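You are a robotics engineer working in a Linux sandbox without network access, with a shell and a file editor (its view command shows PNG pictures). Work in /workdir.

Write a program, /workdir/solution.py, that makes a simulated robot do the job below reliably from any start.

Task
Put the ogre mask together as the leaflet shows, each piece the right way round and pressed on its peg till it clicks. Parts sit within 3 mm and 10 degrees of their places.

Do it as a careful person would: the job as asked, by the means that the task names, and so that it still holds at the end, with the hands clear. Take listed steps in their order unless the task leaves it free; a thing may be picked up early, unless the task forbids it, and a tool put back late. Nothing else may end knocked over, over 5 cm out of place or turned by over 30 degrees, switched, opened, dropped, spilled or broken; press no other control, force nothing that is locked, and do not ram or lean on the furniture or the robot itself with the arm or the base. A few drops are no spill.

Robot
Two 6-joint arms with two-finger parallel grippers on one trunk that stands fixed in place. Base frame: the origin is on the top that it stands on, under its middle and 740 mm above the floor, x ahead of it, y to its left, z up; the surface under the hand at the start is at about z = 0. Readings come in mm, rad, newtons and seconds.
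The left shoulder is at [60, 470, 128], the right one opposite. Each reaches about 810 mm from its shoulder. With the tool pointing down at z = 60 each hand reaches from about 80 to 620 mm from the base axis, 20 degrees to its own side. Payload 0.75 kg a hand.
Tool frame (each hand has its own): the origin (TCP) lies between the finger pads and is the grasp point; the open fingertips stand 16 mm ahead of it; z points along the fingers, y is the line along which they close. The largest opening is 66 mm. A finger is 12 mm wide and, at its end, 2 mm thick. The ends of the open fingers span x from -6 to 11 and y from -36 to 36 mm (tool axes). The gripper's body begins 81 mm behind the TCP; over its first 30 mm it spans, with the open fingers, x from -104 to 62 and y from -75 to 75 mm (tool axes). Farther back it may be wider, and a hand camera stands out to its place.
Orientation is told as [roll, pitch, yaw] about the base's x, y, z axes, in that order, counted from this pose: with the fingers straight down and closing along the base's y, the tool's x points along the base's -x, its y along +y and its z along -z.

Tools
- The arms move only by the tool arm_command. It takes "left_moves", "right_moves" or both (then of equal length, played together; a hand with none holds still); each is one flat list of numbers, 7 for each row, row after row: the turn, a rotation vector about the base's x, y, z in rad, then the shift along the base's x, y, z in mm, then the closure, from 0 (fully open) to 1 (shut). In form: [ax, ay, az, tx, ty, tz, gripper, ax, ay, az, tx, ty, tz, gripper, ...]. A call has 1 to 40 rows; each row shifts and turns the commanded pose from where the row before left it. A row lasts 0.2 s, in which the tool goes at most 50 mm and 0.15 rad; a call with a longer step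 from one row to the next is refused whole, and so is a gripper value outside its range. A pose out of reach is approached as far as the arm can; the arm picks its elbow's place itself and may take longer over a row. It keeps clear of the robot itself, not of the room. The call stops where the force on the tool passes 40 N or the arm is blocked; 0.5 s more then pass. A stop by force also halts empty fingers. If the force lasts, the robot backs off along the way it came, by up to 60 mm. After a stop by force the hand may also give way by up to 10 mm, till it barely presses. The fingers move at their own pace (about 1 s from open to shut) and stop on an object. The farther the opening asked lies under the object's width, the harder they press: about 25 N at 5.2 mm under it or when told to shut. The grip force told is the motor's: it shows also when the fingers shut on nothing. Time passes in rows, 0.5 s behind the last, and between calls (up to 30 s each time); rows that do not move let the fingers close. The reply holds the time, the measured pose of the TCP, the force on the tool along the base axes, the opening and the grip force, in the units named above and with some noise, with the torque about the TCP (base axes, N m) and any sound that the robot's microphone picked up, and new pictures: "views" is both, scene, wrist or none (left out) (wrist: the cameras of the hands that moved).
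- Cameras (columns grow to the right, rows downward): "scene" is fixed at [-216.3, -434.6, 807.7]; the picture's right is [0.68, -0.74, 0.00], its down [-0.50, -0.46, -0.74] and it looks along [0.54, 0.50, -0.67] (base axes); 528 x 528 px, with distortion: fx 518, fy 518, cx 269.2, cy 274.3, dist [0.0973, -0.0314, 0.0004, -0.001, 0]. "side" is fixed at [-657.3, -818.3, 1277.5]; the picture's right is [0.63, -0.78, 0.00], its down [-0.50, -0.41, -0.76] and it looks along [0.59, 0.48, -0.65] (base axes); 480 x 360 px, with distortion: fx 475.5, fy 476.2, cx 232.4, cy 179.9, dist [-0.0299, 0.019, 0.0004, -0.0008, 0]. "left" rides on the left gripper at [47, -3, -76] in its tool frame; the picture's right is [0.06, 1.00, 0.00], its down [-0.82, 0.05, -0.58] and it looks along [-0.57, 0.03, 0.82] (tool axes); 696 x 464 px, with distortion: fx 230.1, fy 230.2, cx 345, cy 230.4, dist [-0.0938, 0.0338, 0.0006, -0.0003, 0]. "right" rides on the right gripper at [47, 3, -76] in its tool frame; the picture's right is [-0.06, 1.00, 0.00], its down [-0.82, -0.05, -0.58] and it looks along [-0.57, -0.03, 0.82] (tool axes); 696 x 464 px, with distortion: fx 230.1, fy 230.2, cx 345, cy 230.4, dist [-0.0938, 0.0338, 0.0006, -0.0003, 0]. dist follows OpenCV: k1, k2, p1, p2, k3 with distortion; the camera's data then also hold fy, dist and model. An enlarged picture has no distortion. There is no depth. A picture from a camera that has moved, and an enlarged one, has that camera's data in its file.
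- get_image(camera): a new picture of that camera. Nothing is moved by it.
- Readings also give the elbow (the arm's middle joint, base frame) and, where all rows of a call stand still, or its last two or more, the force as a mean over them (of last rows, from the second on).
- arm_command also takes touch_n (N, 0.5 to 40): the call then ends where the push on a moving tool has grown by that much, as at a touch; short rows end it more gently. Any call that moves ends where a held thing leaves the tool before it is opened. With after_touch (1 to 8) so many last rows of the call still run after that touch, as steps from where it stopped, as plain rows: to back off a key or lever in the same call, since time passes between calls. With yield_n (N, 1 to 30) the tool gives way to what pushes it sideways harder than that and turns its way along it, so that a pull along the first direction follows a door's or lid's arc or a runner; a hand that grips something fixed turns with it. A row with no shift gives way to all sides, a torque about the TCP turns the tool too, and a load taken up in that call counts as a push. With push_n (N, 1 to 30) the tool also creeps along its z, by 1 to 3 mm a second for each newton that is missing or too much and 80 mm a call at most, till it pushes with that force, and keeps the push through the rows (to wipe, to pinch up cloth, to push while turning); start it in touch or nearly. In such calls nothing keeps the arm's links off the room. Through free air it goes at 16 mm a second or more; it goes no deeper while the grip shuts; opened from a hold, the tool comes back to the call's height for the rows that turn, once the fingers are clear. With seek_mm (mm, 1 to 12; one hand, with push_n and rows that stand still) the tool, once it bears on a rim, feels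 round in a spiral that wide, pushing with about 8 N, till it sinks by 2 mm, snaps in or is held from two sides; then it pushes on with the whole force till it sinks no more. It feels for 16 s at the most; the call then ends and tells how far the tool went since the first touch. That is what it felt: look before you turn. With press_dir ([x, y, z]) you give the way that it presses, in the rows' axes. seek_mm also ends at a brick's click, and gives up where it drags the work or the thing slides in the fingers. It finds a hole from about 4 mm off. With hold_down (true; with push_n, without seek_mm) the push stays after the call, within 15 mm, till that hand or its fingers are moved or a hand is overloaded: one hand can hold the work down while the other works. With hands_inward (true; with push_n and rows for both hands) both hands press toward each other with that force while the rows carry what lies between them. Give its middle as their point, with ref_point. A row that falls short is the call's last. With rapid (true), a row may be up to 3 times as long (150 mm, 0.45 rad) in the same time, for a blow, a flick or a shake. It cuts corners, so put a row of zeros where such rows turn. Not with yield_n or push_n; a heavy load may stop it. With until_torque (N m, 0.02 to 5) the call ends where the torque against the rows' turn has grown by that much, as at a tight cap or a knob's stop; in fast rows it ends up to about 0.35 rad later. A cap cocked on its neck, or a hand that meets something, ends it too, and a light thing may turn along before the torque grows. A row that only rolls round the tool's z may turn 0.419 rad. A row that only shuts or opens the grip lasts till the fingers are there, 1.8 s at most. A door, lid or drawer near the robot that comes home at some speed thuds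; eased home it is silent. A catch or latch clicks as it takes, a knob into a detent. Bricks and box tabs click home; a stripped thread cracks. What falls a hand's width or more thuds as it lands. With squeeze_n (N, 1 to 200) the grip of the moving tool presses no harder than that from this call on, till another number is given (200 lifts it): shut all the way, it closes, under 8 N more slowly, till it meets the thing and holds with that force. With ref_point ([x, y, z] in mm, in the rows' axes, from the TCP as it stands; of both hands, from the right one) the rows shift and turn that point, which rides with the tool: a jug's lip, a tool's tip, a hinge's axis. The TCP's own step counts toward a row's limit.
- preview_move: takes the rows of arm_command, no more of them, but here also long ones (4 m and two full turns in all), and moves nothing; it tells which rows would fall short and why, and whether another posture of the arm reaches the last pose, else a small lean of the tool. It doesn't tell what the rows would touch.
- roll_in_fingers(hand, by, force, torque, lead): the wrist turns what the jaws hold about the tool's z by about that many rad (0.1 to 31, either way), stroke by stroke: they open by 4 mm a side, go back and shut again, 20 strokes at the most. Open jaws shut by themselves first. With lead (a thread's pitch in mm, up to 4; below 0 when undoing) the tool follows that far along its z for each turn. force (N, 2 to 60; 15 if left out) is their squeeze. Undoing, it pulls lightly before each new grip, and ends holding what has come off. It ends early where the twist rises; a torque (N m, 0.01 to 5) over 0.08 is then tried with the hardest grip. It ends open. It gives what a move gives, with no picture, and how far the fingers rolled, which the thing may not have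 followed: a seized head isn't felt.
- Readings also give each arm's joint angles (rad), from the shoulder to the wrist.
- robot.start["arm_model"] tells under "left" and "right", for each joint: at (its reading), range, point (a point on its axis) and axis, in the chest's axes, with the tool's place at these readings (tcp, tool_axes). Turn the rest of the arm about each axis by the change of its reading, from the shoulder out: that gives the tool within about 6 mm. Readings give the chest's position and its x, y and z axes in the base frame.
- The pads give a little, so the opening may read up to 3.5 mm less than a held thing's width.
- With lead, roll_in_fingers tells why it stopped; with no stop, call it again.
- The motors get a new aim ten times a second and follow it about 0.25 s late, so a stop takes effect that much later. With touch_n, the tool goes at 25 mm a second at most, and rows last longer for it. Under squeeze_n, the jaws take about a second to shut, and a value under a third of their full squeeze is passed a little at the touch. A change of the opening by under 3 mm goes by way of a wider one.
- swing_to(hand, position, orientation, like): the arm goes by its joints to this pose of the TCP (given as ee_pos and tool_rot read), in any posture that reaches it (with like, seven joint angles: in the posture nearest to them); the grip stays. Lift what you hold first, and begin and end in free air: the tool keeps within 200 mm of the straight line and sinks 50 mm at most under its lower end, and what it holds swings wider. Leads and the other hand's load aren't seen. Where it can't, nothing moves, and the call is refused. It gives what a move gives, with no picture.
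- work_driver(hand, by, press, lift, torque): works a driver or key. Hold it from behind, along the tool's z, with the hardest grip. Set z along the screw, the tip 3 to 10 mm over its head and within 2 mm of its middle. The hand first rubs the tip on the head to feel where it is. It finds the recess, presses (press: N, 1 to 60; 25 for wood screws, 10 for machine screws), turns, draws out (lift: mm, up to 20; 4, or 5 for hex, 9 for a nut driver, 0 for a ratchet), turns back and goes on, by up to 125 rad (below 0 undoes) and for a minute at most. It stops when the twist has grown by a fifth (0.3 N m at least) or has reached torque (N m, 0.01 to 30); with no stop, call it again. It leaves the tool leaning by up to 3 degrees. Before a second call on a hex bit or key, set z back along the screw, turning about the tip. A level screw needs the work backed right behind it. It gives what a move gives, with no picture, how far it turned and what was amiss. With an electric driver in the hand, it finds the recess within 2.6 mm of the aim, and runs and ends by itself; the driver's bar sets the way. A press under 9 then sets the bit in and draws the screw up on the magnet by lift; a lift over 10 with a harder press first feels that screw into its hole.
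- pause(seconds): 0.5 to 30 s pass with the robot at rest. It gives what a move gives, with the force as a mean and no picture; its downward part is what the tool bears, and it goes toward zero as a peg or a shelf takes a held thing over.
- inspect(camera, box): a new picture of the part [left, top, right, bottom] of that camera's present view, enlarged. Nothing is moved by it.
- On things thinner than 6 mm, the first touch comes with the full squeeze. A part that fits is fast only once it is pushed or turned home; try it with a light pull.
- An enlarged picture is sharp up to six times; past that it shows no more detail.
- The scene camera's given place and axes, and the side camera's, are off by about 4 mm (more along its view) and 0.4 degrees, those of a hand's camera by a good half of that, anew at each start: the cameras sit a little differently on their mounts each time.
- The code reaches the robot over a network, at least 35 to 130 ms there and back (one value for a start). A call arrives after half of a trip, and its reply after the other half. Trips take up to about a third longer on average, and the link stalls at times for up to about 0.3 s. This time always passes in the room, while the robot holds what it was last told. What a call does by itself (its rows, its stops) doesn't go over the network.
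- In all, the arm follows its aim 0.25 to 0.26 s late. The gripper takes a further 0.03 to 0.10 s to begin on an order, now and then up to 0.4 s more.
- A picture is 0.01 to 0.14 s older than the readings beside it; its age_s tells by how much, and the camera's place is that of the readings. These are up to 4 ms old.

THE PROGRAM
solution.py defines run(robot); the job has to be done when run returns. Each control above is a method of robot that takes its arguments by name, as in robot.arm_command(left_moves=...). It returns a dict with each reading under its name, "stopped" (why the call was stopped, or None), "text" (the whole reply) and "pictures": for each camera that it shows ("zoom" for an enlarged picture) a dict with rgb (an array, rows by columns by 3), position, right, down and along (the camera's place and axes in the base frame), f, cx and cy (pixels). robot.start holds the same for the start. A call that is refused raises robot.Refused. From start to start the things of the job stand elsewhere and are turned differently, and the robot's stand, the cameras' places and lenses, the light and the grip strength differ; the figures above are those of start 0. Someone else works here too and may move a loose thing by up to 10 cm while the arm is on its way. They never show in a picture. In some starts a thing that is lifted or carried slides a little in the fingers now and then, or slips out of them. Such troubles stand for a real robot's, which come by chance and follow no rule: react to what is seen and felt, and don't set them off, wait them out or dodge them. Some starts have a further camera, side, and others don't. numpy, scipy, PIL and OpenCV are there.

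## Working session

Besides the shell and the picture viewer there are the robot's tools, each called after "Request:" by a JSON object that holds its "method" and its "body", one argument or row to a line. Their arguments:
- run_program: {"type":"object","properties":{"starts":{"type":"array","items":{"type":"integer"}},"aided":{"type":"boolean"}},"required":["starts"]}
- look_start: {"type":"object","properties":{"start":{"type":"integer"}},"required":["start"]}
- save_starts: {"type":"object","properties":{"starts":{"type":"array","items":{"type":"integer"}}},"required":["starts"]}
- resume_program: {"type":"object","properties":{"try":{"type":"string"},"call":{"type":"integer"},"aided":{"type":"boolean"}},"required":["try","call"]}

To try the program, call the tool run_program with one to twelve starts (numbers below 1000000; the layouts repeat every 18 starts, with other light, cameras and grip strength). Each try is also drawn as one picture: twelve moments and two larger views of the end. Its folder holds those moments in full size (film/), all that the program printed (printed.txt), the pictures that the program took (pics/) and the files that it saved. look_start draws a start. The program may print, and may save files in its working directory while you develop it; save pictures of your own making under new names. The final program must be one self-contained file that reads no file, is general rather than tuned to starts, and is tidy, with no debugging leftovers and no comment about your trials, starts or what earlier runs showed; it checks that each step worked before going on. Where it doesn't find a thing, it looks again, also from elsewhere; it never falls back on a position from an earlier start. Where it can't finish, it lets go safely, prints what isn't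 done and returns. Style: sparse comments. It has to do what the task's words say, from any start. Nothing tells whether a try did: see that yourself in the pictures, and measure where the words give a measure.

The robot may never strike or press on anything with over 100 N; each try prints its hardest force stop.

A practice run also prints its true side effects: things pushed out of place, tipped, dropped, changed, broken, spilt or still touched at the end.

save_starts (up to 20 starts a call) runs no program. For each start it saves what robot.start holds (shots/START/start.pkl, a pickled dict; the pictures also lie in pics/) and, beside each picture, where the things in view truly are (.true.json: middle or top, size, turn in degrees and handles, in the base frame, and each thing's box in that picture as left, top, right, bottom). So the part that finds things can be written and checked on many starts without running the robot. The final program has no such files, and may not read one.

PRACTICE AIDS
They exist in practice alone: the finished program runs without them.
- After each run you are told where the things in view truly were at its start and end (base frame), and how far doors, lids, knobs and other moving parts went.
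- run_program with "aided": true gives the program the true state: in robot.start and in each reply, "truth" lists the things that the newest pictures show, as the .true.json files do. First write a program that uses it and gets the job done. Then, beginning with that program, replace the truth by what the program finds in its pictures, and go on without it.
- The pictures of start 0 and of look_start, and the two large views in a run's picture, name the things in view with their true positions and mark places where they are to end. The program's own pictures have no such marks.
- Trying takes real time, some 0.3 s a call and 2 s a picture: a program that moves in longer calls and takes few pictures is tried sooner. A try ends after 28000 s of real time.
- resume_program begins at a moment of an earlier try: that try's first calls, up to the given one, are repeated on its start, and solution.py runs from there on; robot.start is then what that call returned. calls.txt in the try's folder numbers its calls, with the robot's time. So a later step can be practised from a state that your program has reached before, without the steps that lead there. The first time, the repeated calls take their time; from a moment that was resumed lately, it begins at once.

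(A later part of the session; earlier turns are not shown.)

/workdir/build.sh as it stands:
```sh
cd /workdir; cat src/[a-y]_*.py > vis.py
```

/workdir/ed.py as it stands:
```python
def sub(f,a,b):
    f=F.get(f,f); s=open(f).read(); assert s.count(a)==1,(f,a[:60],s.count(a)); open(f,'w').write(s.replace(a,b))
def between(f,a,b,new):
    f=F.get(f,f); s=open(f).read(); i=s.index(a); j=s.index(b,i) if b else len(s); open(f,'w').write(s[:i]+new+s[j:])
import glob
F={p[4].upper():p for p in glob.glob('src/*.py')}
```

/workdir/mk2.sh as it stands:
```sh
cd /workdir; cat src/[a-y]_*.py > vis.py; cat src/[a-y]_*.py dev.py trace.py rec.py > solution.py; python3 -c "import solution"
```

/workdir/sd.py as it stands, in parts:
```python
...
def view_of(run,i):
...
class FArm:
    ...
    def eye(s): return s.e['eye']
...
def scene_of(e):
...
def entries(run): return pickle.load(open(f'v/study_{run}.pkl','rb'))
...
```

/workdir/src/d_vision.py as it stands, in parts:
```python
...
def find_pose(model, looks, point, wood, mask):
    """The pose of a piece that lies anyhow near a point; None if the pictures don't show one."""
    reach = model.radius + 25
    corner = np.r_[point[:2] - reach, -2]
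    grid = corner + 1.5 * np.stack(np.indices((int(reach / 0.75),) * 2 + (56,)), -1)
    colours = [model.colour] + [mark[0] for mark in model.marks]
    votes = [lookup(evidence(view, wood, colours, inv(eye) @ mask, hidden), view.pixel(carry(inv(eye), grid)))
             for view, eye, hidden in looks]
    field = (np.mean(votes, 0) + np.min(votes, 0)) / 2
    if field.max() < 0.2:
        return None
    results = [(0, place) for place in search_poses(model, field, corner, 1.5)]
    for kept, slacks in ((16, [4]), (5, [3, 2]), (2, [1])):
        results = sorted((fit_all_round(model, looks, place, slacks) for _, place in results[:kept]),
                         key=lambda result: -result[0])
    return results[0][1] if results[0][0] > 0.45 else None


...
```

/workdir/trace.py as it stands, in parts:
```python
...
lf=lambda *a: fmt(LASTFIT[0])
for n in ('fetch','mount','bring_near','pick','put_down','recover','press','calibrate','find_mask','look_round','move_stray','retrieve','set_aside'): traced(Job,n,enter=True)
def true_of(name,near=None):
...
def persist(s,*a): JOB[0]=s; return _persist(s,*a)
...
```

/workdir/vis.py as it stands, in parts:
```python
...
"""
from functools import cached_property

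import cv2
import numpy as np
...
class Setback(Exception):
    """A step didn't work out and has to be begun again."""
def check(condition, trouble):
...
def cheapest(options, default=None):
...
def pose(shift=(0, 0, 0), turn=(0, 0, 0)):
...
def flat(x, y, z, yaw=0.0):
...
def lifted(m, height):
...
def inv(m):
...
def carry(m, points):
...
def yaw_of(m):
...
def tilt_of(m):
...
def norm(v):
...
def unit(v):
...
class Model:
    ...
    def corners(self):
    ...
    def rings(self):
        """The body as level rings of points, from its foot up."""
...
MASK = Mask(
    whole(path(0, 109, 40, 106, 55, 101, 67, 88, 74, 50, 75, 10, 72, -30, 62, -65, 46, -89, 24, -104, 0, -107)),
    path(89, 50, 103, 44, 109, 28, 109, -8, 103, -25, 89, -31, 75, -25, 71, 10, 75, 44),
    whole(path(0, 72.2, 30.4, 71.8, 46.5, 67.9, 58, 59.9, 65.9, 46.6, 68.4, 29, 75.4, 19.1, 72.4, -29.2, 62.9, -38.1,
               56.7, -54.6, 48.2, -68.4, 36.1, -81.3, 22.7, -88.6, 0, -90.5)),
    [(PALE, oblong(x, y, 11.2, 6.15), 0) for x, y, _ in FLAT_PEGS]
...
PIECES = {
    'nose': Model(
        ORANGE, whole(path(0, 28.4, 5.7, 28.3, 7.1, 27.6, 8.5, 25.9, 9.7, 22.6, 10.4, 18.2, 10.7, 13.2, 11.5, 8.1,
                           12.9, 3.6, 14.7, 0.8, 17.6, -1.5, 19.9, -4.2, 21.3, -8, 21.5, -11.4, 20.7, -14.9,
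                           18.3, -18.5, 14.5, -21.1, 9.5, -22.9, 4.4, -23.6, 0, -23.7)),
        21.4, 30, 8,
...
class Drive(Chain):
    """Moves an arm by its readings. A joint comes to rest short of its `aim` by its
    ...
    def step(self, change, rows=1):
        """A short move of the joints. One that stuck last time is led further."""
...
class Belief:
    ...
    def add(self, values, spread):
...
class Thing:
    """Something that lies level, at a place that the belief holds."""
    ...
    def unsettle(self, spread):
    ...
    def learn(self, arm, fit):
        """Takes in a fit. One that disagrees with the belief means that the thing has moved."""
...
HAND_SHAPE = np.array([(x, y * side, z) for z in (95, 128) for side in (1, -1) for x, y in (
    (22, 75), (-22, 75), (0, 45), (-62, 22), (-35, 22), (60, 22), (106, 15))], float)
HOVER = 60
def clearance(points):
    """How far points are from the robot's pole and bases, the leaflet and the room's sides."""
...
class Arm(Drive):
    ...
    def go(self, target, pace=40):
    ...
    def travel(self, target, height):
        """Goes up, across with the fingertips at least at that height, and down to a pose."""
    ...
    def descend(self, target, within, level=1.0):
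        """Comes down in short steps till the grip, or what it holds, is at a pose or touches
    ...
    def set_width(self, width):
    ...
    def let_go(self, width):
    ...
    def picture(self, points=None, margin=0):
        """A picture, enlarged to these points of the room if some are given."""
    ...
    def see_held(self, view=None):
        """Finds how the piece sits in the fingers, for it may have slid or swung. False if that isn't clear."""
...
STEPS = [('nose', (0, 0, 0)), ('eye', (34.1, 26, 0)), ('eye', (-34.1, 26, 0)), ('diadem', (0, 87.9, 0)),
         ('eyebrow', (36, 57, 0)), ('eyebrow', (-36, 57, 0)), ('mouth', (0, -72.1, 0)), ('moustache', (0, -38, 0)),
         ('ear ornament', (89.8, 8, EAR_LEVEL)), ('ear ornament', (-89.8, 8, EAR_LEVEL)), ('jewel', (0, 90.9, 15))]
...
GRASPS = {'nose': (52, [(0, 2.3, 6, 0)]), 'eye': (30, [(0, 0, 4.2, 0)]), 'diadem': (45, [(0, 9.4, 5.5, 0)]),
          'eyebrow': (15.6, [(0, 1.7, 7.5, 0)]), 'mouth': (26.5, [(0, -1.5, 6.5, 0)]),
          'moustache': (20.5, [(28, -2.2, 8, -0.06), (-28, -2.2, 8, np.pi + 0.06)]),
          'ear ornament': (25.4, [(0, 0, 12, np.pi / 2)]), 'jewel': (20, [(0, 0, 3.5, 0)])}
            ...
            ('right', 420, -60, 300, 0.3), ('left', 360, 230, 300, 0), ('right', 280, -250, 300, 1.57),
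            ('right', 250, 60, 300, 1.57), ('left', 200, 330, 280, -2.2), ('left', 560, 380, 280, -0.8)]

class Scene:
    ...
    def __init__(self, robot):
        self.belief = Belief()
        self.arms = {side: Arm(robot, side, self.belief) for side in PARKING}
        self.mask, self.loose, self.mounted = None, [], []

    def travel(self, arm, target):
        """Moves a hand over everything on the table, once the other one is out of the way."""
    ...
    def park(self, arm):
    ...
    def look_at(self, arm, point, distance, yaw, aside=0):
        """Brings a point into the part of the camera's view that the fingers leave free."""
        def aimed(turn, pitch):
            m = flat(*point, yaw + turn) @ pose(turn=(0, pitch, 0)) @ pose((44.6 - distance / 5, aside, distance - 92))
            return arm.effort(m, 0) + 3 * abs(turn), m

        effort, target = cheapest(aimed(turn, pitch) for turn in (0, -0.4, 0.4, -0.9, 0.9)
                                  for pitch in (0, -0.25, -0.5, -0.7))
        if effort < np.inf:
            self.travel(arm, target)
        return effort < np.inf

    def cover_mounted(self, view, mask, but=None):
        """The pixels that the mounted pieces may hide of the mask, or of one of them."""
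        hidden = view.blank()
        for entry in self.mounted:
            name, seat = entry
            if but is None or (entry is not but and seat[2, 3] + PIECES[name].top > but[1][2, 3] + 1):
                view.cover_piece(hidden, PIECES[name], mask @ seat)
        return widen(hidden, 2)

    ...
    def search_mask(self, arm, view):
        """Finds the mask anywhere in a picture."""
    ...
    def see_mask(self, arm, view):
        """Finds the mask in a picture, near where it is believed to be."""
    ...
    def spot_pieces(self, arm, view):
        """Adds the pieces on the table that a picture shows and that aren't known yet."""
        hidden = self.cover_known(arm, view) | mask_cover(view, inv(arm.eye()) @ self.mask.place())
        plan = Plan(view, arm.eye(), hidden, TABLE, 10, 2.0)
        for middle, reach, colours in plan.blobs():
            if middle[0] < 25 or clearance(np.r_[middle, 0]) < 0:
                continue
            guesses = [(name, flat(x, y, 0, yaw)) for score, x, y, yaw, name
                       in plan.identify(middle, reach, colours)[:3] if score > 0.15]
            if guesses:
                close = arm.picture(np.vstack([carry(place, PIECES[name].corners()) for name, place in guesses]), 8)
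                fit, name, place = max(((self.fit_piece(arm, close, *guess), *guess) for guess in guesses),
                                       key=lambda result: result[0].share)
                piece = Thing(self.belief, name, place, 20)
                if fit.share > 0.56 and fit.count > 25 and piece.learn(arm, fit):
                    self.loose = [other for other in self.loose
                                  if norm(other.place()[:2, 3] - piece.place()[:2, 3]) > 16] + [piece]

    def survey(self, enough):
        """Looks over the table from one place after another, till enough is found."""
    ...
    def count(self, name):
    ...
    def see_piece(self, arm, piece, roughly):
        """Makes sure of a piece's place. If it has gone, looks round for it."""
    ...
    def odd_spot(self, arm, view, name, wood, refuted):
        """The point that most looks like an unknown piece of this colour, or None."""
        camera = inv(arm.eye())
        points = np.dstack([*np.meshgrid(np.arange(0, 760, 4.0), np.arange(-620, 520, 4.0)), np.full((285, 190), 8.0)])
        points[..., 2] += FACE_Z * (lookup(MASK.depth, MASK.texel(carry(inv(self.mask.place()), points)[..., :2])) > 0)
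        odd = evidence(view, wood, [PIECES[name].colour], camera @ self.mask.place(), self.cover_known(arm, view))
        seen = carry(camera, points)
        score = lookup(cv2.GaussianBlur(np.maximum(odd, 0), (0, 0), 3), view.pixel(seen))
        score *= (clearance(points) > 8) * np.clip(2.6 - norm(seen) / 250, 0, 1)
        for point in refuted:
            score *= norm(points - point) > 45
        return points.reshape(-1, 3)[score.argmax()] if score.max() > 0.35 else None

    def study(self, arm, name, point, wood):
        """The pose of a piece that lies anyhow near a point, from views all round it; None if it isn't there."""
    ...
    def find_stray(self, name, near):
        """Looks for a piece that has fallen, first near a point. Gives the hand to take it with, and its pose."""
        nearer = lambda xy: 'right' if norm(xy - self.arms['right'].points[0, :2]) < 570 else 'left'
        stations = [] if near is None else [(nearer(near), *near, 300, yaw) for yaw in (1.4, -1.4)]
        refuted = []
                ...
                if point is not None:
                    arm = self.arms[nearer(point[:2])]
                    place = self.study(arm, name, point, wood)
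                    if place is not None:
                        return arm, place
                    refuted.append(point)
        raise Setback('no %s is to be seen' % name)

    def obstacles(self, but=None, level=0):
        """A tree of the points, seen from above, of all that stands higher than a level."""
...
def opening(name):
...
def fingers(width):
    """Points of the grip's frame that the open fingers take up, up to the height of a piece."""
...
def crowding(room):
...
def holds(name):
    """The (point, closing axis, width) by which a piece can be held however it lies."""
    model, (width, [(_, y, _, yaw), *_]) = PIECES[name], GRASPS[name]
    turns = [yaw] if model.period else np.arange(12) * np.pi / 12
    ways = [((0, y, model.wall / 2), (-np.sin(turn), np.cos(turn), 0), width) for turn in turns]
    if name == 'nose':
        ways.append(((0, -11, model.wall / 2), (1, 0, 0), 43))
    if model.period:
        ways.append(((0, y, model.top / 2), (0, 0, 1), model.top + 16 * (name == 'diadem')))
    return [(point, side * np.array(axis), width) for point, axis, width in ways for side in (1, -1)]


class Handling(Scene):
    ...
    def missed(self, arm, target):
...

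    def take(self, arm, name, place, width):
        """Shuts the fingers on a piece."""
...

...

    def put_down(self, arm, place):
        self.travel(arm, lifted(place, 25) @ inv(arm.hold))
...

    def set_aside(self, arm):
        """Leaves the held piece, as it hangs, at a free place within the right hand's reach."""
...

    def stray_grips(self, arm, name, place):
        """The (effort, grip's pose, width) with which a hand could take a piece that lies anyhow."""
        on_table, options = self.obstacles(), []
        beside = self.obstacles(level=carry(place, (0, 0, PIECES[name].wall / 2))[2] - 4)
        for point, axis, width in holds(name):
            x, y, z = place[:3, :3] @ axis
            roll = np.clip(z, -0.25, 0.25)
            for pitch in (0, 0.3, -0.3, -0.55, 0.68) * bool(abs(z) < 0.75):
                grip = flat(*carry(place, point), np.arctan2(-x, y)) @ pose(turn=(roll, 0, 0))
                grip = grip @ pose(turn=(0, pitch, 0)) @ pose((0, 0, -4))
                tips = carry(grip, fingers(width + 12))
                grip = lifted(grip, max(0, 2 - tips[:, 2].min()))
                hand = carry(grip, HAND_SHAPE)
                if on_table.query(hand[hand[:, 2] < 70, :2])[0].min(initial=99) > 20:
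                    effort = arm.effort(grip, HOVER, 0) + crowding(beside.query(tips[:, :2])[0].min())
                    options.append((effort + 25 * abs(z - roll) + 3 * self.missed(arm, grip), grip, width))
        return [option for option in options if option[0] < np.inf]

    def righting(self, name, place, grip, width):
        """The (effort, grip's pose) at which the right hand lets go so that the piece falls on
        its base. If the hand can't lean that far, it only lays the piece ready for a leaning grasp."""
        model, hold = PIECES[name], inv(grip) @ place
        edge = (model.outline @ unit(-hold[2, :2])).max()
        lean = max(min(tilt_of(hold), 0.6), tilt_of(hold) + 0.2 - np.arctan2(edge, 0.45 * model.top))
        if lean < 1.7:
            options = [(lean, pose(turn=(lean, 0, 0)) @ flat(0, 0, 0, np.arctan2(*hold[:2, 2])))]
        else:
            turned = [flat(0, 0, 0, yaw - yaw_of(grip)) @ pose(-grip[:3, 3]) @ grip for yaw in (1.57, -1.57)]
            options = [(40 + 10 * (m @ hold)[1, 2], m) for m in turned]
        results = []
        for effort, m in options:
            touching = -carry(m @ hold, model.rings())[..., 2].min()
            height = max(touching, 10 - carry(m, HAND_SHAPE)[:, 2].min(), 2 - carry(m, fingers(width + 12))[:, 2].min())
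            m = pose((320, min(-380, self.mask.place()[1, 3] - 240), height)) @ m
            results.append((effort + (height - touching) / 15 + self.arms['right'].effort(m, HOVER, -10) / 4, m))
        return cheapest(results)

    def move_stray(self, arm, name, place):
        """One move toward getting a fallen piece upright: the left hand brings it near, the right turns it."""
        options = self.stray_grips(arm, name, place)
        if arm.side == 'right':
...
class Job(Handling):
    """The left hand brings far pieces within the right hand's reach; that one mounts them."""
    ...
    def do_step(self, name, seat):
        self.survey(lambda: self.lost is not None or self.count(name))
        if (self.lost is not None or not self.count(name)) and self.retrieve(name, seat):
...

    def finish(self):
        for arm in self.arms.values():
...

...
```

```bash
cd /workdir && cat > p4.py <<'EOF'
from ed import *
sub('D',"results[0][0] > 0.45","results[0][0] > 0.55")
# scene
sub('H',"self.mask, self.loose, self.mounted = None, [], []","self.mask, self.loose, self.mounted = None, [], []\n        self.fallen = set()  # kinds that may lie socket up, which a single view doesn't tell")
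sub('H','''        if effort < np.inf:
            self.travel(arm, target)
        return effort < np.inf
''','''        try:
            check(effort < np.inf, 'there is no such view')
            self.travel(arm, target)
        except Setback:
            return False
        return True
''')
sub('H',"if fit.share > 0.56 and fit.count > 25 and piece.learn(arm, fit):","if fit.share > 0.56 and fit.count > 25 and name not in self.fallen and piece.learn(arm, fit):")
sub('H',"('left', 200, 330, 280, -2.2), ('left', 560, 380, 280, -0.8)]","('left', 200, 330, 280, -2.2), ('left', 560, 380, 280, -0.8),\n            ('right', 300, -460, 300, 0)]")
between('H',"        score *= (clearance(points) > 8)","        for point in refuted",'''        sight = np.linspace(points, arm.eye()[:3, 3], 12)
        score *= (clearance(sight).min(0) > 14) * np.clip(2.6 - norm(seen) / 250, 0, 1)
''')
sub('H',"if score.max() > 0.35 else None","if score.max() > 0.25 else None")
# handling
between('I',"    def take(","    def put_down",'''    def take(self, arm, name, place):
        """Shuts the fingers on a piece."""
        hold = inv(arm.grip()) @ place
        arm.set_width(0)
        check(arm.width > 6, 'the fingers missed the %s' % name)
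        arm.held, arm.hold, self.lost = name, hold, place[:2, 3]
        self.misses.pop()

    def pick(self, arm, piece, grasp):
        self.misses.append((arm.side, piece.place() @ grasp))
        self.travel(arm, lifted(piece.place() @ grasp, HOVER))
        arm.set_width(opening(piece.name))
        self.see_piece(arm, piece, True)
        arm.go(lifted(piece.place() @ grasp, 27), 15)
        self.see_piece(arm, piece, False)
        check(arm.descend(piece.place() @ grasp, 1.2) < 3, 'the fingers came down on something')
        piece.unsettle(5)
        self.take(arm, piece.name, piece.place())
        self.loose.remove(piece)
        arm.hold = pose((0, -(arm.hold @ grasp)[1, 3], 0)) @ arm.hold
        arm.go(lifted(arm.grip(), 25), 15)
        check(arm.see_held() and arm.width < 1.15 * GRASPS[piece.name][0] + 2,
              'the %s sits oddly in the fingers' % piece.name)

''')
sub('I','''    """The (point, closing axis, width) by which a piece can be held however it lies."""''','''    """The (point, closing axis, width, depth) by which a piece can be held however it lies."""''')
sub('I',"(-np.sin(turn), np.cos(turn), 0), width) for","(-np.sin(turn), np.cos(turn), 0), width, 4) for")
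sub('I',"(1, 0, 0), 43))","(1, 0, 0), 43, 4))")
sub('I',"model.top + 16 * (name == 'diadem')))","model.top + 16 * (name == 'diadem'), 0))")
sub('I',"return [(point, side * np.array(axis), width) for point, axis, width in ways for side in (1, -1)]","return [(point, side * np.array(axis), *rest) for point, axis, *rest in ways for side in (1, -1)]")
between('I',"    def stray_grips(",None,'''    def stray_grips(self, arm, name, place):
        """The (effort, grip's pose, width) with which a hand could take a piece that lies anyhow."""
        on_table, options = self.obstacles(), []
        beside = self.obstacles(level=carry(place, (0, 0, PIECES[name].wall / 2))[2] - 4)
        for point, axis, width, depth in holds(name):
            x, y, z = place[:3, :3] @ axis
            rolls = [np.clip(z, -0.25, 0.25)] + [-0.3, 0.3] * bool(PIECES[name].period)
            for roll, pitch in product(rolls * bool(abs(z) < 0.75), (0, 0.3, -0.3, -0.55, 0.68)):
                grip = flat(*carry(place, point), np.arctan2(-x, y)) @ pose(turn=(roll, 0, 0))
                grip = grip @ pose(turn=(0, pitch, 0)) @ pose((0, 0, -depth))
                tips = carry(grip, fingers(width + 12))
                grip = lifted(grip, max(0, 2 - tips[:, 2].min()))
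                hand = carry(grip, HAND_SHAPE)
                if on_table.query(hand[hand[:, 2] < 70, :2])[0].min(initial=99) > 20:
                    effort = arm.effort(grip, HOVER, 0) + crowding(beside.query(tips[:, :2])[0].min())
                    options.append((effort + 25 * abs(z - roll) + 3 * self.missed(arm, grip), grip, width))
        return [option for option in options if option[0] < np.inf]

    def rightings(self, name, place, grip, width):
        """The (effort, grip's pose) at which the right hand could let go so that the piece tips
        onto its base. The last ones only lay the piece ready for a leaning grasp."""
        model, hold = PIECES[name], inv(grip) @ place
        edge = (model.outline @ unit(-hold[2, :2])).max()
        options, body = [], carry(hold, model.rings()[:, ::4])
        for lean in np.arange(0, 1.7, 0.13):
            tilt = abs(tilt_of(hold) - lean)
            risk = 12 / (1 + np.exp((np.arctan2(edge, 0.45 * model.top) - tilt) / 0.15))
            options.append((risk + 2 * tilt + lean, pose(turn=(lean, 0, 0)) @ flat(0, 0, 0, np.arctan2(*hold[:2, 2]))))
        for yaw in (1.57, -1.57):
            m = flat(0, 0, 0, yaw - yaw_of(grip)) @ pose(-grip[:3, 3]) @ grip
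            options.append((22 + 3 * (m @ hold)[1, 2], m))
        for effort, m in options:
            touching = -carry(m, body)[..., 2].min()
            lowest = min(carry(m, HAND_SHAPE)[:, 2].min() - 10, carry(m, fingers(width + 6))[:, 2].min())
            fall = max(0, -lowest - touching)
            yield effort + fall / 15, pose((320, min(-380, self.mask.place()[1, 3] - 240), touching + fall)) @ m

    def move_stray(self, name, place):
        """One move toward getting a fallen piece upright: the right hand turns it, or the left brings it near."""
        arm = self.arms['right']
        plans = sorted(((effort + further, grip, width, end) for effort, grip, width in self.stray_grips(arm, name, place)
                        for further, end in self.rightings(name, place, grip, width)), key=lambda plan: plan[0])
        plan = next((plan for plan in plans if arm.effort(plan[3], HOVER, -10) < np.inf), None)
        if plan is None:
            arm = self.arms['left']
            plan = cheapest((*option, None) for option in self.stray_grips(arm, name, place))
        check(plan, 'the fallen %s is out of reach' % name)
        _, grip, width, end = plan
        self.misses.append((arm.side, grip))
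        self.travel(arm, lifted(grip, 45))
        arm.set_width(width + 12)
        arm.go(lifted(grip, 22), 15)
        check(arm.descend(grip, 1.5) < 6, 'the fingers came down on something')
        self.take(arm, name, place)
        arm.go(lifted(arm.grip(), 30), 15)
        if end is None:
            return self.set_aside(arm)
        self.travel(arm, lifted(end, 25))
        arm.descend(lifted(end, -1) @ arm.hold, 4, 1.5)
        self.lost = end[:2, 3]
        arm.let_go(arm.width + 8)
        arm.go(lifted(arm.grip() @ pose((0, 0, 35)), 10), 15)
        arm.set_width(66)

    def retrieve(self, name, seat):
        """Finds a lost piece and lays it upright on the table, unless it sits on its peg: True then."""
        self.fallen.add(name)
        for _ in range(4):
            place, self.lost = self.find_stray(name, self.lost), None
            offset = inv(self.mask.place() @ seat) @ place
            if norm(offset[:2, 3]) < 3.5 and offset[2, 3] < 6 and tilt_of(offset) < 0.2:
                return True
            if tilt_of(place) < 0.25 and place[2, 3] < 2.5:
                self.loose.append(Thing(self.belief, name, flat(*place[:2, 3], 0, yaw_of(place)), 5))
                return False
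            self.lost = place[:2, 3]
            self.move_stray(name, place)
            if self.lost is None:
                return False
        raise Setback('the %s cannot be laid upright' % name)
''')
sub('H','''"""Looks for a piece that has fallen, first near a point. Gives the hand to take it with, and its pose."""''','''"""The pose of a piece that has fallen. It is first looked for near a point."""''')
sub('H','''                    arm = self.arms[nearer(point[:2])]
                    place = self.study(arm, name, point, wood)
                    if place is not None:
                        return arm, place
''','''                    place = self.study(self.arms[nearer(point[:2])], name, point, wood)
                    if place is not None:
                        return place
''')
sub('A',"from functools import cached_property\n","from functools import cached_property\nfrom itertools import product\n")
sub('J',"self.survey(lambda: self.lost is not None or self.count(name))","self.survey(lambda: self.lost is not None or self.count(name) or name in self.fallen)")
EOF
PYTHONPATH=. python3 p4.py; bash build.sh; cat /tmp/r28.txt | cut -c1-80
cat > st2.py <<'EOF'
from sd import *
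import collections
for run in sorted(p[8:-4] for p in glob.glob('v/study_*.pkl')):
    R=collections.Counter(); seen=collections.Counter()
    for e in entries(run):
        if e['fn']!='odd_spot': continue
        seen[e['name']]+=1
        if seen[e['name']]>16: continue
        v=view_of(run,e['i']); s,a=scene_of(e); p=s.odd_spot(a,v,e['name'],e['wood'],[])
        known=[x[1] for x in e['loose']]+[e['mask']@m[1] for m in e['mounted']]
        T=[t for t in e['truth'] if all(norm(k[:2,3]-t['centre'][:2])>20 or abs(k[2,3]+9-t['centre'][2])>8 for k in known)]
        d=None if p is None else min([norm(p[:2]-t['centre'][:2]) for t in T],default=999)
        R[e['name'],'none' if p is None and not T else 'missed' if p is None else 'hit' if d<40 else f'false{p[:2]}'+('T' if T else '')]+=1
    print(run,dict(R))
EOF
OMP_NUM_THREADS=1 python3 st2.py
```

```text
024_start27 {('nose', 'hit'): 2, ('eyebrow', 'hit'): 2, ('eyebrow', 'missed'): 14}
024_start28 {('nose', 'false[344. -88.]T'): 1, ('nose', 'false[344. -84.]T'): 1, ('nose', 'missed'): 1, ('nose', 'hit'): 1, ('diadem', 'hit'): 3, ('eyebrow', 'hit'): 6, ('eyebrow', 'missed'): 2, ('moustache', 'false[328. -24.]T'): 1, ('moustache', 'false[324. -24.]T'): 1, ('moustache', 'false[192.  12.]T'): 1, ('moustache', 'missed'): 1, ('moustache', 'hit'): 1, ('moustache', 'false[ 360. -388.]T'): 1, ('jewel', 'missed'): 8, ('jewel', 'hit'): 8}
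024_start29 {('eye', 'hit'): 7, ('eye', 'missed'): 6, ('eye', 'false[752. 176.]T'): 1, ('eye', 'false[752. 152.]T'): 1, ('eye', 'false[752. 160.]T'): 1}
024_start30 {('eye', 'hit'): 14, ('eye', 'missed'): 1, ('eye', 'false[ 324. -384.]'): 1, ('diadem', 'hit'): 2, ('eyebrow', 'hit'): 2, ('eyebrow', 'missed'): 2, ('mouth', 'hit'): 4, ('ear ornament', 'missed'): 1}
```

```bash
cd /workdir && cat > p5.py <<'EOF'
from ed import *
sub('H',"np.dstack([*np.meshgrid(np.arange(0, 760, 4.0), np.arange(-620, 520, 4.0)), np.full((285, 190), 8.0)])","np.dstack(np.meshgrid(np.arange(0, 700, 4.0), np.arange(-620, 520, 4.0), 8.0))")
between('J',"    def finish(self):",None,'''    def review(self):
        """Looks at the whole mask from several sides, till every piece has been seen in its place."""
        arm, unseen = self.arms['right'], list(STEPS)
        for yaw in (0.3, 1.7, 2.6, -0.8):
            if unseen and self.look_at(arm, self.mask.place()[:3, 3], 220, yaw):
                view = arm.picture(carry(self.mask.place(), MASK.corners()), 35)
                if self.see_mask(arm, view) or self.search_mask(arm, view):
                    offsets = [self.offset(arm, view, (name, pose(socket))) for name, socket in unseen]
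                    unseen = [step for step, offset in zip(unseen, offsets) if offset is None or norm(offset[:3]) > 3
                              or (PIECES[step[0]].period and norm(offset[3:]) > np.radians(10))]
        check(not unseen, 'not seen in place: ' + ', '.join(name for name, _ in unseen))
        check(not self.unheard, 'a click was not heard')

    def finish(self):
        for arm in self.arms.values():
            self.park(arm)


def run(robot):
    job = Job(robot)
    trouble = job.persist(job.prepare, 3)
    for name, socket in STEPS:
        trouble = trouble or job.persist(lambda: job.do_step(name, pose(socket)), 8) or job.persist(job.secure, 3)
    job.persist(job.recover, 3)
    trouble = trouble or job.persist(job.review, 1)
    job.persist(job.finish, 3)
    if trouble:
        left = [name for name, _ in STEPS[len(job.mounted):]]
        print('Not done: %s (%s).' % (', '.join(left) or 'the last check', trouble))
    else:
        print('The mask is put together.')
''')
sub('H',"            if but is None or (entry is not but and seat[2, 3] + PIECES[name].top > but[1][2, 3] + 1):","            if but is None or (norm(seat[:3, 3] - but[1][:3, 3]) > 1 and seat[2, 3] + PIECES[name].top > but[1][2, 3] + 1):")
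sub('H',"        for entry in self.mounted:\n            name, seat = entry\n","        for name, seat in self.mounted:\n")
sub('trace.py',"'set_aside')","'set_aside','review')")
EOF
PYTHONPATH=. python3 p5.py; cat >> rec.py <<'EOF'
SHARE=1.0
_run2=run
def run(robot):
    k=int(abs(robot.start['left_ee_pos'][0]*10))%2
    STEPS[:]=[STEPS[i] for i in ([1,3,4,10],[0,1,7,8])[k]]
    _send=Drive.send
    def send(s,a):
        if len(ROB[0].log)>900: raise RuntimeError('long enough')
        return _send(s,a)
    Drive.send=send
    _run2(robot)
EOF
bash mk2.sh; python3 -c "
import numpy as np
print(np.dstack(np.meshgrid(np.arange(0, 700, 4.0), np.arange(-620, 520, 4.0), 8.0)).shape)"
```

```text
(285, 175, 3)
```

Request:
{"method": "run_program", "body": {
  "starts": [31,32,33,34,35,37],
  "aided": true
}}

```text
start 31: the program ran to its end; ended at 1761 s after 900 calls; force stops 0; side effects: none; picture: runs/025_start31/film.png
truly, at the start (base frame, mm): ogre mask middle [244.0, -142.0, 19.0], turned -104.0 degrees; carved nose middle [328.0, 50.0, 15.0], turned -99.0 degrees; round eye middle [375.0, 247.0, 10.0], turned -76.0 degrees; round eye middle [481.0, 226.0, 10.0], turned -9.0 degrees; gilt diadem middle [412.0, 72.0, 12.0], turned -98.0 degrees; eyebrow middle [100.0, 4.0, 8.0], turned 163.0 degrees; eyebrow middle [226.0, 193.0, 8.0], turned 162.0 degrees; fanged mouth middle [150.0, 265.0, 8.0], turned -128.0 degrees; moustache middle [333.0, 160.0, 8.0], turned -99.0 degrees; ear ornament middle [512.0, 133.0, 10.0], turned -106.0 degrees; ear ornament middle [386.0, 346.0, 10.0], turned 31.0 degrees; brow jewel middle [313.0, 325.0, 8.0], turned -20.0 degrees; leaflet middle [583.0, -159.0, 133.0], turned -99.0 degrees
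truly, at the end (base frame, mm): ogre mask middle [244.0, -142.0, 19.0], turned -104.0 degrees; carved nose middle [245.0, -142.0, 45.0], turned -105.0 degrees; round eye middle [375.0, 247.0, 10.0], turned -76.0 degrees; round eye middle [259.0, -181.0, 40.0], turned 58.0 degrees; gilt diadem middle [412.0, 72.0, 12.0], turned -98.0 degrees; eyebrow middle [100.0, 4.0, 8.0], turned 163.0 degrees; eyebrow middle [226.0, 193.0, 8.0], turned 162.0 degrees; fanged mouth middle [150.0, 265.0, 8.0], turned -128.0 degrees; moustache middle [205.0, -132.0, 38.0], turned -104.0 degrees; ear ornament middle [178.0, -212.0, 19.0], turned -35.0 degrees; ear ornament middle [212.0, -304.0, 10.0], turned -110.0 degrees; brow jewel middle [313.0, 325.0, 8.0], turned -20.0 degrees; leaflet middle [583.0, -159.0, 133.0], turned -99.0 degrees
truly, parts that move: desk fan speed dial turns from 0 (shut) to 120 (open) degrees: 0 at the start, 0 to 0 on the way, 0 at the end; desk fan vanes turns from 0 (shut) to 180 (open) degrees: 0 at the start, 0 to 0 on the way, 0 at the end
^^^^^^^^^^^^^^^^^^^^^^^^^^^^^^^^^^
  File "solution.py", line 1060, in travel
    self.drive(q, 30 if self.held else 45)
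    ~~~~~~~~~~^^^^^^^^^^^^^^^^^^^^^^^^^^^^
  File "solution.py", line 852, in drive
    self.follow((path + leads)[1:], slack, 0.5)
    ~~~~~~~~~~~^^^^^^^^^^^^^^^^^^^^^^^^^^^^^^^^
  File "solution.py", line 843, in follow
    self.send([*aims, aims[-1]])
    ~~~~~~~~~^^^^^^^^^^^^^^^^^^^
  File "solution.py", line 2010, in send
    if len(ROB[0].log)>900: raise RuntimeError('long enough')
                            ^^^^^^^^^^^^^^^^^^^^^^^^^^^^^^^^^
RuntimeError: long enough

cpu 358 mounted 3 setbacks 6 ['find_stray: no nose is to be seen', 'find_stray: no nose is to be seen', 'find_stray: no nose is to be seen', 'find_stray: no nose is to be seen']

start 32: the program ran to its end; ended at 1003 s after 568 calls; force stops 0; side effects: none; picture: runs/025_start32/film.png
truly, at the start (base frame, mm): ogre mask middle [276.0, -107.0, 19.0], turned -110.0 degrees; carved nose middle [427.0, 49.0, 15.0], turned -121.0 degrees; round eye middle [339.0, 143.0, 10.0], turned -31.0 degrees; round eye middle [510.0, 134.0, 10.0], turned -97.0 degrees; gilt diadem middle [421.0, 187.0, 12.0], turned 143.0 degrees; eyebrow middle [72.0, 32.0, 8.0], turned -54.0 degrees; eyebrow middle [179.0, 136.0, 8.0], turned -141.0 degrees; fanged mouth middle [170.0, 310.0, 8.0], turned 143.0 degrees; moustache middle [495.0, 287.0, 8.0], turned -138.0 degrees; ear ornament middle [348.0, 290.0, 10.0], turned 85.0 degrees; ear ornament middle [573.0, 206.0, 10.0], turned -11.0 degrees; brow jewel middle [230.0, 174.0, 8.0], turned 137.0 degrees; leaflet middle [583.0, -159.0, 133.0], turned -99.0 degrees
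truly, at the end (base frame, mm): ogre mask middle [276.0, -108.0, 19.0], turned -110.0 degrees; carved nose middle [277.0, -108.0, 45.0], turned -110.0 degrees; round eye middle [339.0, 143.0, 10.0], turned -31.0 degrees; round eye middle [287.0, -148.0, 40.0], turned 121.0 degrees; gilt diadem middle [421.0, 187.0, 12.0], turned 143.0 degrees; eyebrow middle [72.0, 32.0, 8.0], turned -54.0 degrees; eyebrow middle [179.0, 136.0, 8.0], turned -141.0 degrees; fanged mouth middle [170.0, 310.0, 8.0], turned 143.0 degrees; moustache middle [239.0, -94.0, 38.0], turned -110.0 degrees; ear ornament middle [348.0, 290.0, 10.0], turned 85.0 degrees; ear ornament middle [251.0, -194.0, 24.0], turned -111.0 degrees; brow jewel middle [230.0, 174.0, 8.0], turned 137.0 degrees; leaflet middle [583.0, -159.0, 133.0], turned -99.0 degrees; enamel tin middle [518.0, -569.0, 26.0], turned -99.0 degrees; enamel tin middle [586.0, -525.0, 26.0], turned -99.0 degrees; enamel tin middle [500.0, -678.0, 26.0], turned -99.0 degrees
truly, parts that move: desk fan speed dial turns from 0 (shut) to 120 (open) degrees: 0 at the start, 0 to 0 on the way, 0 at the end
The mask is put together.
cpu 164 mounted 4 setbacks 1 ['see_piece: the moustache is not where it was']

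start 33: the program ran to its end; ended at 1756 s after 900 calls; force stops 0; side effects: ogre moustache0 is still touched; picture: runs/025_start33/film.png
truly, at the start (base frame, mm): ogre mask middle [282.0, -88.0, 19.0], turned -119.0 degrees; carved nose middle [405.0, 354.0, 15.0], turned -6.0 degrees; round eye middle [168.0, 116.0, 10.0], turned 91.0 degrees; round eye middle [331.0, 143.0, 10.0], turned -178.0 degrees; gilt diadem middle [429.0, 91.0, 12.0], turned -89.0 degrees; eyebrow middle [517.0, 348.0, 8.0], turned -136.0 degrees; eyebrow middle [165.0, 248.0, 8.0], turned -156.0 degrees; fanged mouth middle [294.0, 387.0, 8.0], turned 67.0 degrees; moustache middle [365.0, 299.0, 8.0], turned 139.0 degrees; ear ornament middle [456.0, 217.0, 10.0], turned -83.0 degrees; ear ornament middle [560.0, 198.0, 10.0], turned -28.0 degrees; brow jewel middle [253.0, 227.0, 8.0], turned -48.0 degrees; leaflet middle [619.0, -124.0, 133.0], turned -99.0 degrees
truly, at the end (base frame, mm): ogre mask middle [282.0, -89.0, 19.0], turned -119.0 degrees; carved nose middle [283.0, -89.0, 45.0], turned -119.0 degrees; round eye middle [287.0, -130.0, 40.0], turned -41.0 degrees; round eye middle [331.0, 143.0, 10.0], turned -178.0 degrees; gilt diadem middle [429.0, 91.0, 12.0], turned -89.0 degrees; eyebrow middle [517.0, 348.0, 8.0], turned -136.0 degrees; eyebrow middle [165.0, 248.0, 8.0], turned -156.0 degrees; fanged mouth middle [294.0, 387.0, 8.0], turned 67.0 degrees; moustache middle [318.0, -376.0, 96.0], turned 175.0 degrees; ear ornament middle [456.0, 217.0, 10.0], turned -83.0 degrees; ear ornament middle [560.0, 198.0, 10.0], turned -28.0 degrees; brow jewel middle [253.0, 227.0, 8.0], turned -48.0 degrees; enamel tin middle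 [553.0, -534.0, 26.0], turned -99.0 degrees; enamel tin middle [621.0, -489.0, 26.0], turned -99.0 degrees; enamel tin middle [535.0, -642.0, 26.0], turned -99.0 degrees; enamel tin middle [603.0, -598.0, 26.0], turned -99.0 degrees
truly, parts that move: desk fan speed dial turns from 0 (shut) to 120 (open) degrees: 0 at the start, 0 to 0 on the way, 0 at the end
^^^^^^^^^^^^^^^^^^^^^^^^^^^^^^^^^^
  File "solution.py", line 1060, in travel
    self.drive(q, 30 if self.held else 45)
    ~~~~~~~~~~^^^^^^^^^^^^^^^^^^^^^^^^^^^^
  File "solution.py", line 852, in drive
    self.follow((path + leads)[1:], slack, 0.5)
    ~~~~~~~~~~~^^^^^^^^^^^^^^^^^^^^^^^^^^^^^^^^
  File "solution.py", line 843, in follow
    self.send([*aims, aims[-1]])
    ~~~~~~~~~^^^^^^^^^^^^^^^^^^^
  File "solution.py", line 2010, in send
    if len(ROB[0].log)>900: raise RuntimeError('long enough')
                            ^^^^^^^^^^^^^^^^^^^^^^^^^^^^^^^^^
RuntimeError: long enough

cpu 293 mounted 2 setbacks 3 ['retrieve: the eye cannot be laid upright', 'retrieve: the eye cannot be laid upright', 'find_stray: no moustache is to be seen']

start 34: the program ran to its end; ended at 1402 s after 671 calls; force stops 0; side effects: none; picture: runs/025_start34/film.png
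truly, at the start (base frame, mm): ogre mask middle [268.0, -118.0, 19.0], turned -89.0 degrees; carved nose middle [328.0, 50.0, 15.0], turned -99.0 degrees; round eye middle [122.0, 100.0, 10.0], turned -4.0 degrees; round eye middle [438.0, 227.0, 10.0], turned -18.0 degrees; gilt diadem middle [414.0, 71.0, 12.0], turned -99.0 degrees; eyebrow middle [469.0, 169.0, 8.0], turned 58.0 degrees; eyebrow middle [177.0, 301.0, 8.0], turned -37.0 degrees; fanged mouth middle [320.0, 356.0, 8.0], turned -67.0 degrees; moustache middle [329.0, 201.0, 8.0], turned -111.0 degrees; ear ornament middle [214.0, 182.0, 10.0], turned 63.0 degrees; ear ornament middle [428.0, 326.0, 10.0], turned 10.0 degrees; brow jewel middle [582.0, 198.0, 8.0], turned 56.0 degrees; leaflet middle [583.0, -159.0, 133.0], turned -99.0 degrees
truly, at the end (base frame, mm): ogre mask middle [267.0, -121.0, 19.0], turned -89.0 degrees; carved nose middle [328.0, 50.0, 15.0], turned -99.0 degrees; round eye middle [292.0, -154.0, 40.0], turned -125.0 degrees; round eye middle [438.0, 227.0, 10.0], turned -18.0 degrees; gilt diadem middle [363.0, -120.0, 42.0], turned -90.0 degrees; eyebrow middle [315.0, -165.0, 42.0], turned 88.0 degrees; eyebrow middle [177.0, 301.0, 8.0], turned -37.0 degrees; fanged mouth middle [320.0, 356.0, 8.0], turned -67.0 degrees; moustache middle [329.0, 201.0, 8.0], turned -111.0 degrees; ear ornament middle [214.0, 182.0, 10.0], turned 63.0 degrees; ear ornament middle [428.0, 326.0, 10.0], turned 10.0 degrees; brow jewel middle [582.0, 198.0, 8.0], turned 56.0 degrees; leaflet middle [583.0, -159.0, 133.0], turned -99.0 degrees; enamel tin middle [518.0, -569.0, 26.0], turned -99.0 degrees; desk fan speed dial middle [539.0, 679.0, 202.0], turned to 0.0 degrees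 (shut 0.0, open 120.0); enamel tin middle [500.0, -678.0, 26.0], turned -99.0 degrees
truly, parts that move: desk fan speed dial turns from 0 (shut) to 120 (open) degrees: 0 at the start, 0 to 0 on the way, 0 at the end; desk fan vanes turns from 0 (shut) to 180 (open) degrees: 0 at the start, 0 to 0 on the way, 0 at the end
Not done: eyebrow, jewel (no eyebrow is to be seen).
cpu 275 mounted 2 setbacks 7 ['find_stray: no eyebrow is to be seen', 'find_stray: no eyebrow is to be seen', 'find_stray: no eyebrow is to be seen', 'find_stray: no eyebrow is to be seen']

start 35: the program ran to its end; ended at 1709 s after 900 calls; force stops 0; side effects: none; picture: runs/025_start35/film.png
truly, at the start (base frame, mm): ogre mask middle [305.0, -94.0, 19.0], turned -108.0 degrees; carved nose middle [362.0, 120.0, 15.0], turned -125.0 degrees; round eye middle [160.0, 325.0, 10.0], turned -117.0 degrees; round eye middle [242.0, 282.0, 10.0], turned 110.0 degrees; gilt diadem middle [548.0, 172.0, 12.0], turned -139.0 degrees; eyebrow middle [477.0, 368.0, 8.0], turned -46.0 degrees; eyebrow middle [146.0, 129.0, 8.0], turned -101.0 degrees; fanged mouth middle [140.0, 39.0, 8.0], turned -38.0 degrees; moustache middle [599.0, 346.0, 8.0], turned 121.0 degrees; ear ornament middle [493.0, 264.0, 10.0], turned 135.0 degrees; ear ornament middle [436.0, 175.0, 10.0], turned 120.0 degrees; brow jewel middle [345.0, 194.0, 8.0], turned 128.0 degrees; leaflet middle [619.0, -124.0, 133.0], turned -99.0 degrees
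truly, at the end (base frame, mm): ogre mask middle [312.0, -91.0, 19.0], turned -109.0 degrees; carved nose middle [313.0, -92.0, 45.0], turned -109.0 degrees; round eye middle [160.0, 325.0, 10.0], turned -117.0 degrees; round eye middle [324.0, -131.0, 40.0], turned -85.0 degrees; gilt diadem middle [548.0, 172.0, 12.0], turned -139.0 degrees; eyebrow middle [477.0, 368.0, 8.0], turned -46.0 degrees; eyebrow middle [146.0, 129.0, 8.0], turned -101.0 degrees; fanged mouth middle [140.0, 39.0, 8.0], turned -38.0 degrees; moustache middle [274.0, -79.0, 38.0], turned -109.0 degrees; ear ornament middle [493.0, 264.0, 10.0], turned 135.0 degrees; ear ornament middle [312.0, -326.0, 10.0], turned -120.0 degrees; brow jewel middle [345.0, 194.0, 8.0], turned 128.0 degrees; enamel tin middle [553.0, -534.0, 26.0], turned -99.0 degrees; enamel tin middle [621.0, -489.0, 26.0], turned -99.0 degrees; leaflet middle [619.0, -124.0, 133.0], turned -99.0 degrees; enamel tin middle [535.0, -642.0, 26.0], turned -99.0 degrees
truly, parts that move: desk fan vanes turns from 0 (shut) to 180 (open) degrees: 0 at the start, 0 to 0 on the way, 0 at the end
^^^^^^^^^^^^^^^^^^^^^^^^^^^^^^^^^^
  File "solution.py", line 1060, in travel
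    self.drive(q, 30 if self.held else 45)
    ~~~~~~~~~~^^^^^^^^^^^^^^^^^^^^^^^^^^^^
  File "solution.py", line 852, in drive
    self.follow((path + leads)[1:], slack, 0.5)
    ~~~~~~~~~~~^^^^^^^^^^^^^^^^^^^^^^^^^^^^^^^^
  File "solution.py", line 843, in follow
    self.send([*aims, aims[-1]])
    ~~~~~~~~~^^^^^^^^^^^^^^^^^^^
  File "solution.py", line 2010, in send
    if len(ROB[0].log)>900: raise RuntimeError('long enough')
                            ^^^^^^^^^^^^^^^^^^^^^^^^^^^^^^^^^
RuntimeError: long enough

cpu 331 mounted 3 setbacks 6 ['see_piece: the nose is not where it was', 'pick: the fingers came down on something', 'find_stray: no moustache is to be seen', 'find_stray: no ear ornament is to be seen']

start 37: the program ran to its end; ended at 1950 s after 900 calls; force stops 0; side effects: none; picture: runs/025_start37/film.png
truly, at the start (base frame, mm): ogre mask middle [280.0, -110.0, 19.0], turned -99.0 degrees; carved nose middle [319.0, 33.0, 15.0], turned -90.0 degrees; round eye middle [95.0, 5.0, 10.0], turned -67.0 degrees; round eye middle [111.0, 86.0, 10.0], turned -141.0 degrees; gilt diadem middle [445.0, 58.0, 12.0], turned 45.0 degrees; eyebrow middle [153.0, 35.0, 8.0], turned -86.0 degrees; eyebrow middle [209.0, 116.0, 8.0], turned -169.0 degrees; fanged mouth middle [275.0, 257.0, 8.0], turned -25.0 degrees; moustache middle [93.0, 269.0, 8.0], turned -149.0 degrees; ear ornament middle [393.0, 174.0, 10.0], turned -107.0 degrees; ear ornament middle [316.0, 167.0, 10.0], turned 41.0 degrees; brow jewel middle [369.0, 312.0, 8.0], turned 42.0 degrees; leaflet middle [583.0, -159.0, 133.0], turned -99.0 degrees
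truly, at the end (base frame, mm): ogre mask middle [279.0, -110.0, 19.0], turned -99.0 degrees; carved nose middle [280.0, -110.0, 45.0], turned -99.0 degrees; round eye middle [298.0, -148.0, 40.0], turned -16.0 degrees; round eye middle [568.0, 148.0, 15.0], turned -159.0 degrees; gilt diadem middle [445.0, 58.0, 12.0], turned 45.0 degrees; eyebrow middle [154.0, 33.0, 8.0], turned -85.0 degrees; eyebrow middle [209.0, 116.0, 8.0], turned -169.0 degrees; fanged mouth middle [275.0, 257.0, 8.0], turned -25.0 degrees; moustache middle [154.0, 28.0, 23.0], turned -120.0 degrees; ear ornament middle [393.0, 174.0, 10.0], turned -107.0 degrees; ear ornament middle [316.0, 167.0, 10.0], turned 41.0 degrees; brow jewel middle [369.0, 312.0, 8.0], turned 42.0 degrees; desk fan speed dial middle [539.0, 679.0, 202.0], turned to 0.0 degrees (shut 0.0, open 120.0); leaflet middle [583.0, -159.0, 133.0], turned -99.0 degrees
truly, parts that move: desk fan speed dial turns from 0 (shut) to 120 (open) degrees: 0 at the start, 0 to 0 on the way, 0 at the end; desk fan vanes turns from 0 (shut) to 180 (open) degrees: 0 at the start, 0 to 0 on the way, 0 at the end
^^^^^^^^^^^^^^^^^^^^^^^^^^^^^^^^^^
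  File "solution.py", line 1060, in travel
    self.drive(q, 30 if self.held else 45)
    ~~~~~~~~~~^^^^^^^^^^^^^^^^^^^^^^^^^^^^
  File "solution.py", line 852, in drive
    self.follow((path + leads)[1:], slack, 0.5)
    ~~~~~~~~~~~^^^^^^^^^^^^^^^^^^^^^^^^^^^^^^^^
  File "solution.py", line 843, in follow
    self.send([*aims, aims[-1]])
    ~~~~~~~~~^^^^^^^^^^^^^^^^^^^
  File "solution.py", line 2010, in send
    if len(ROB[0].log)>900: raise RuntimeError('long enough')
                            ^^^^^^^^^^^^^^^^^^^^^^^^^^^^^^^^^
RuntimeError: long enough

cpu 463 mounted 2 setbacks 6 ['bring_near: the moustache did not come down flat', 'find_stray: no moustache is to be seen', 'find_stray: no moustache is to be seen', 'take: the fingers missed the moustache']
```

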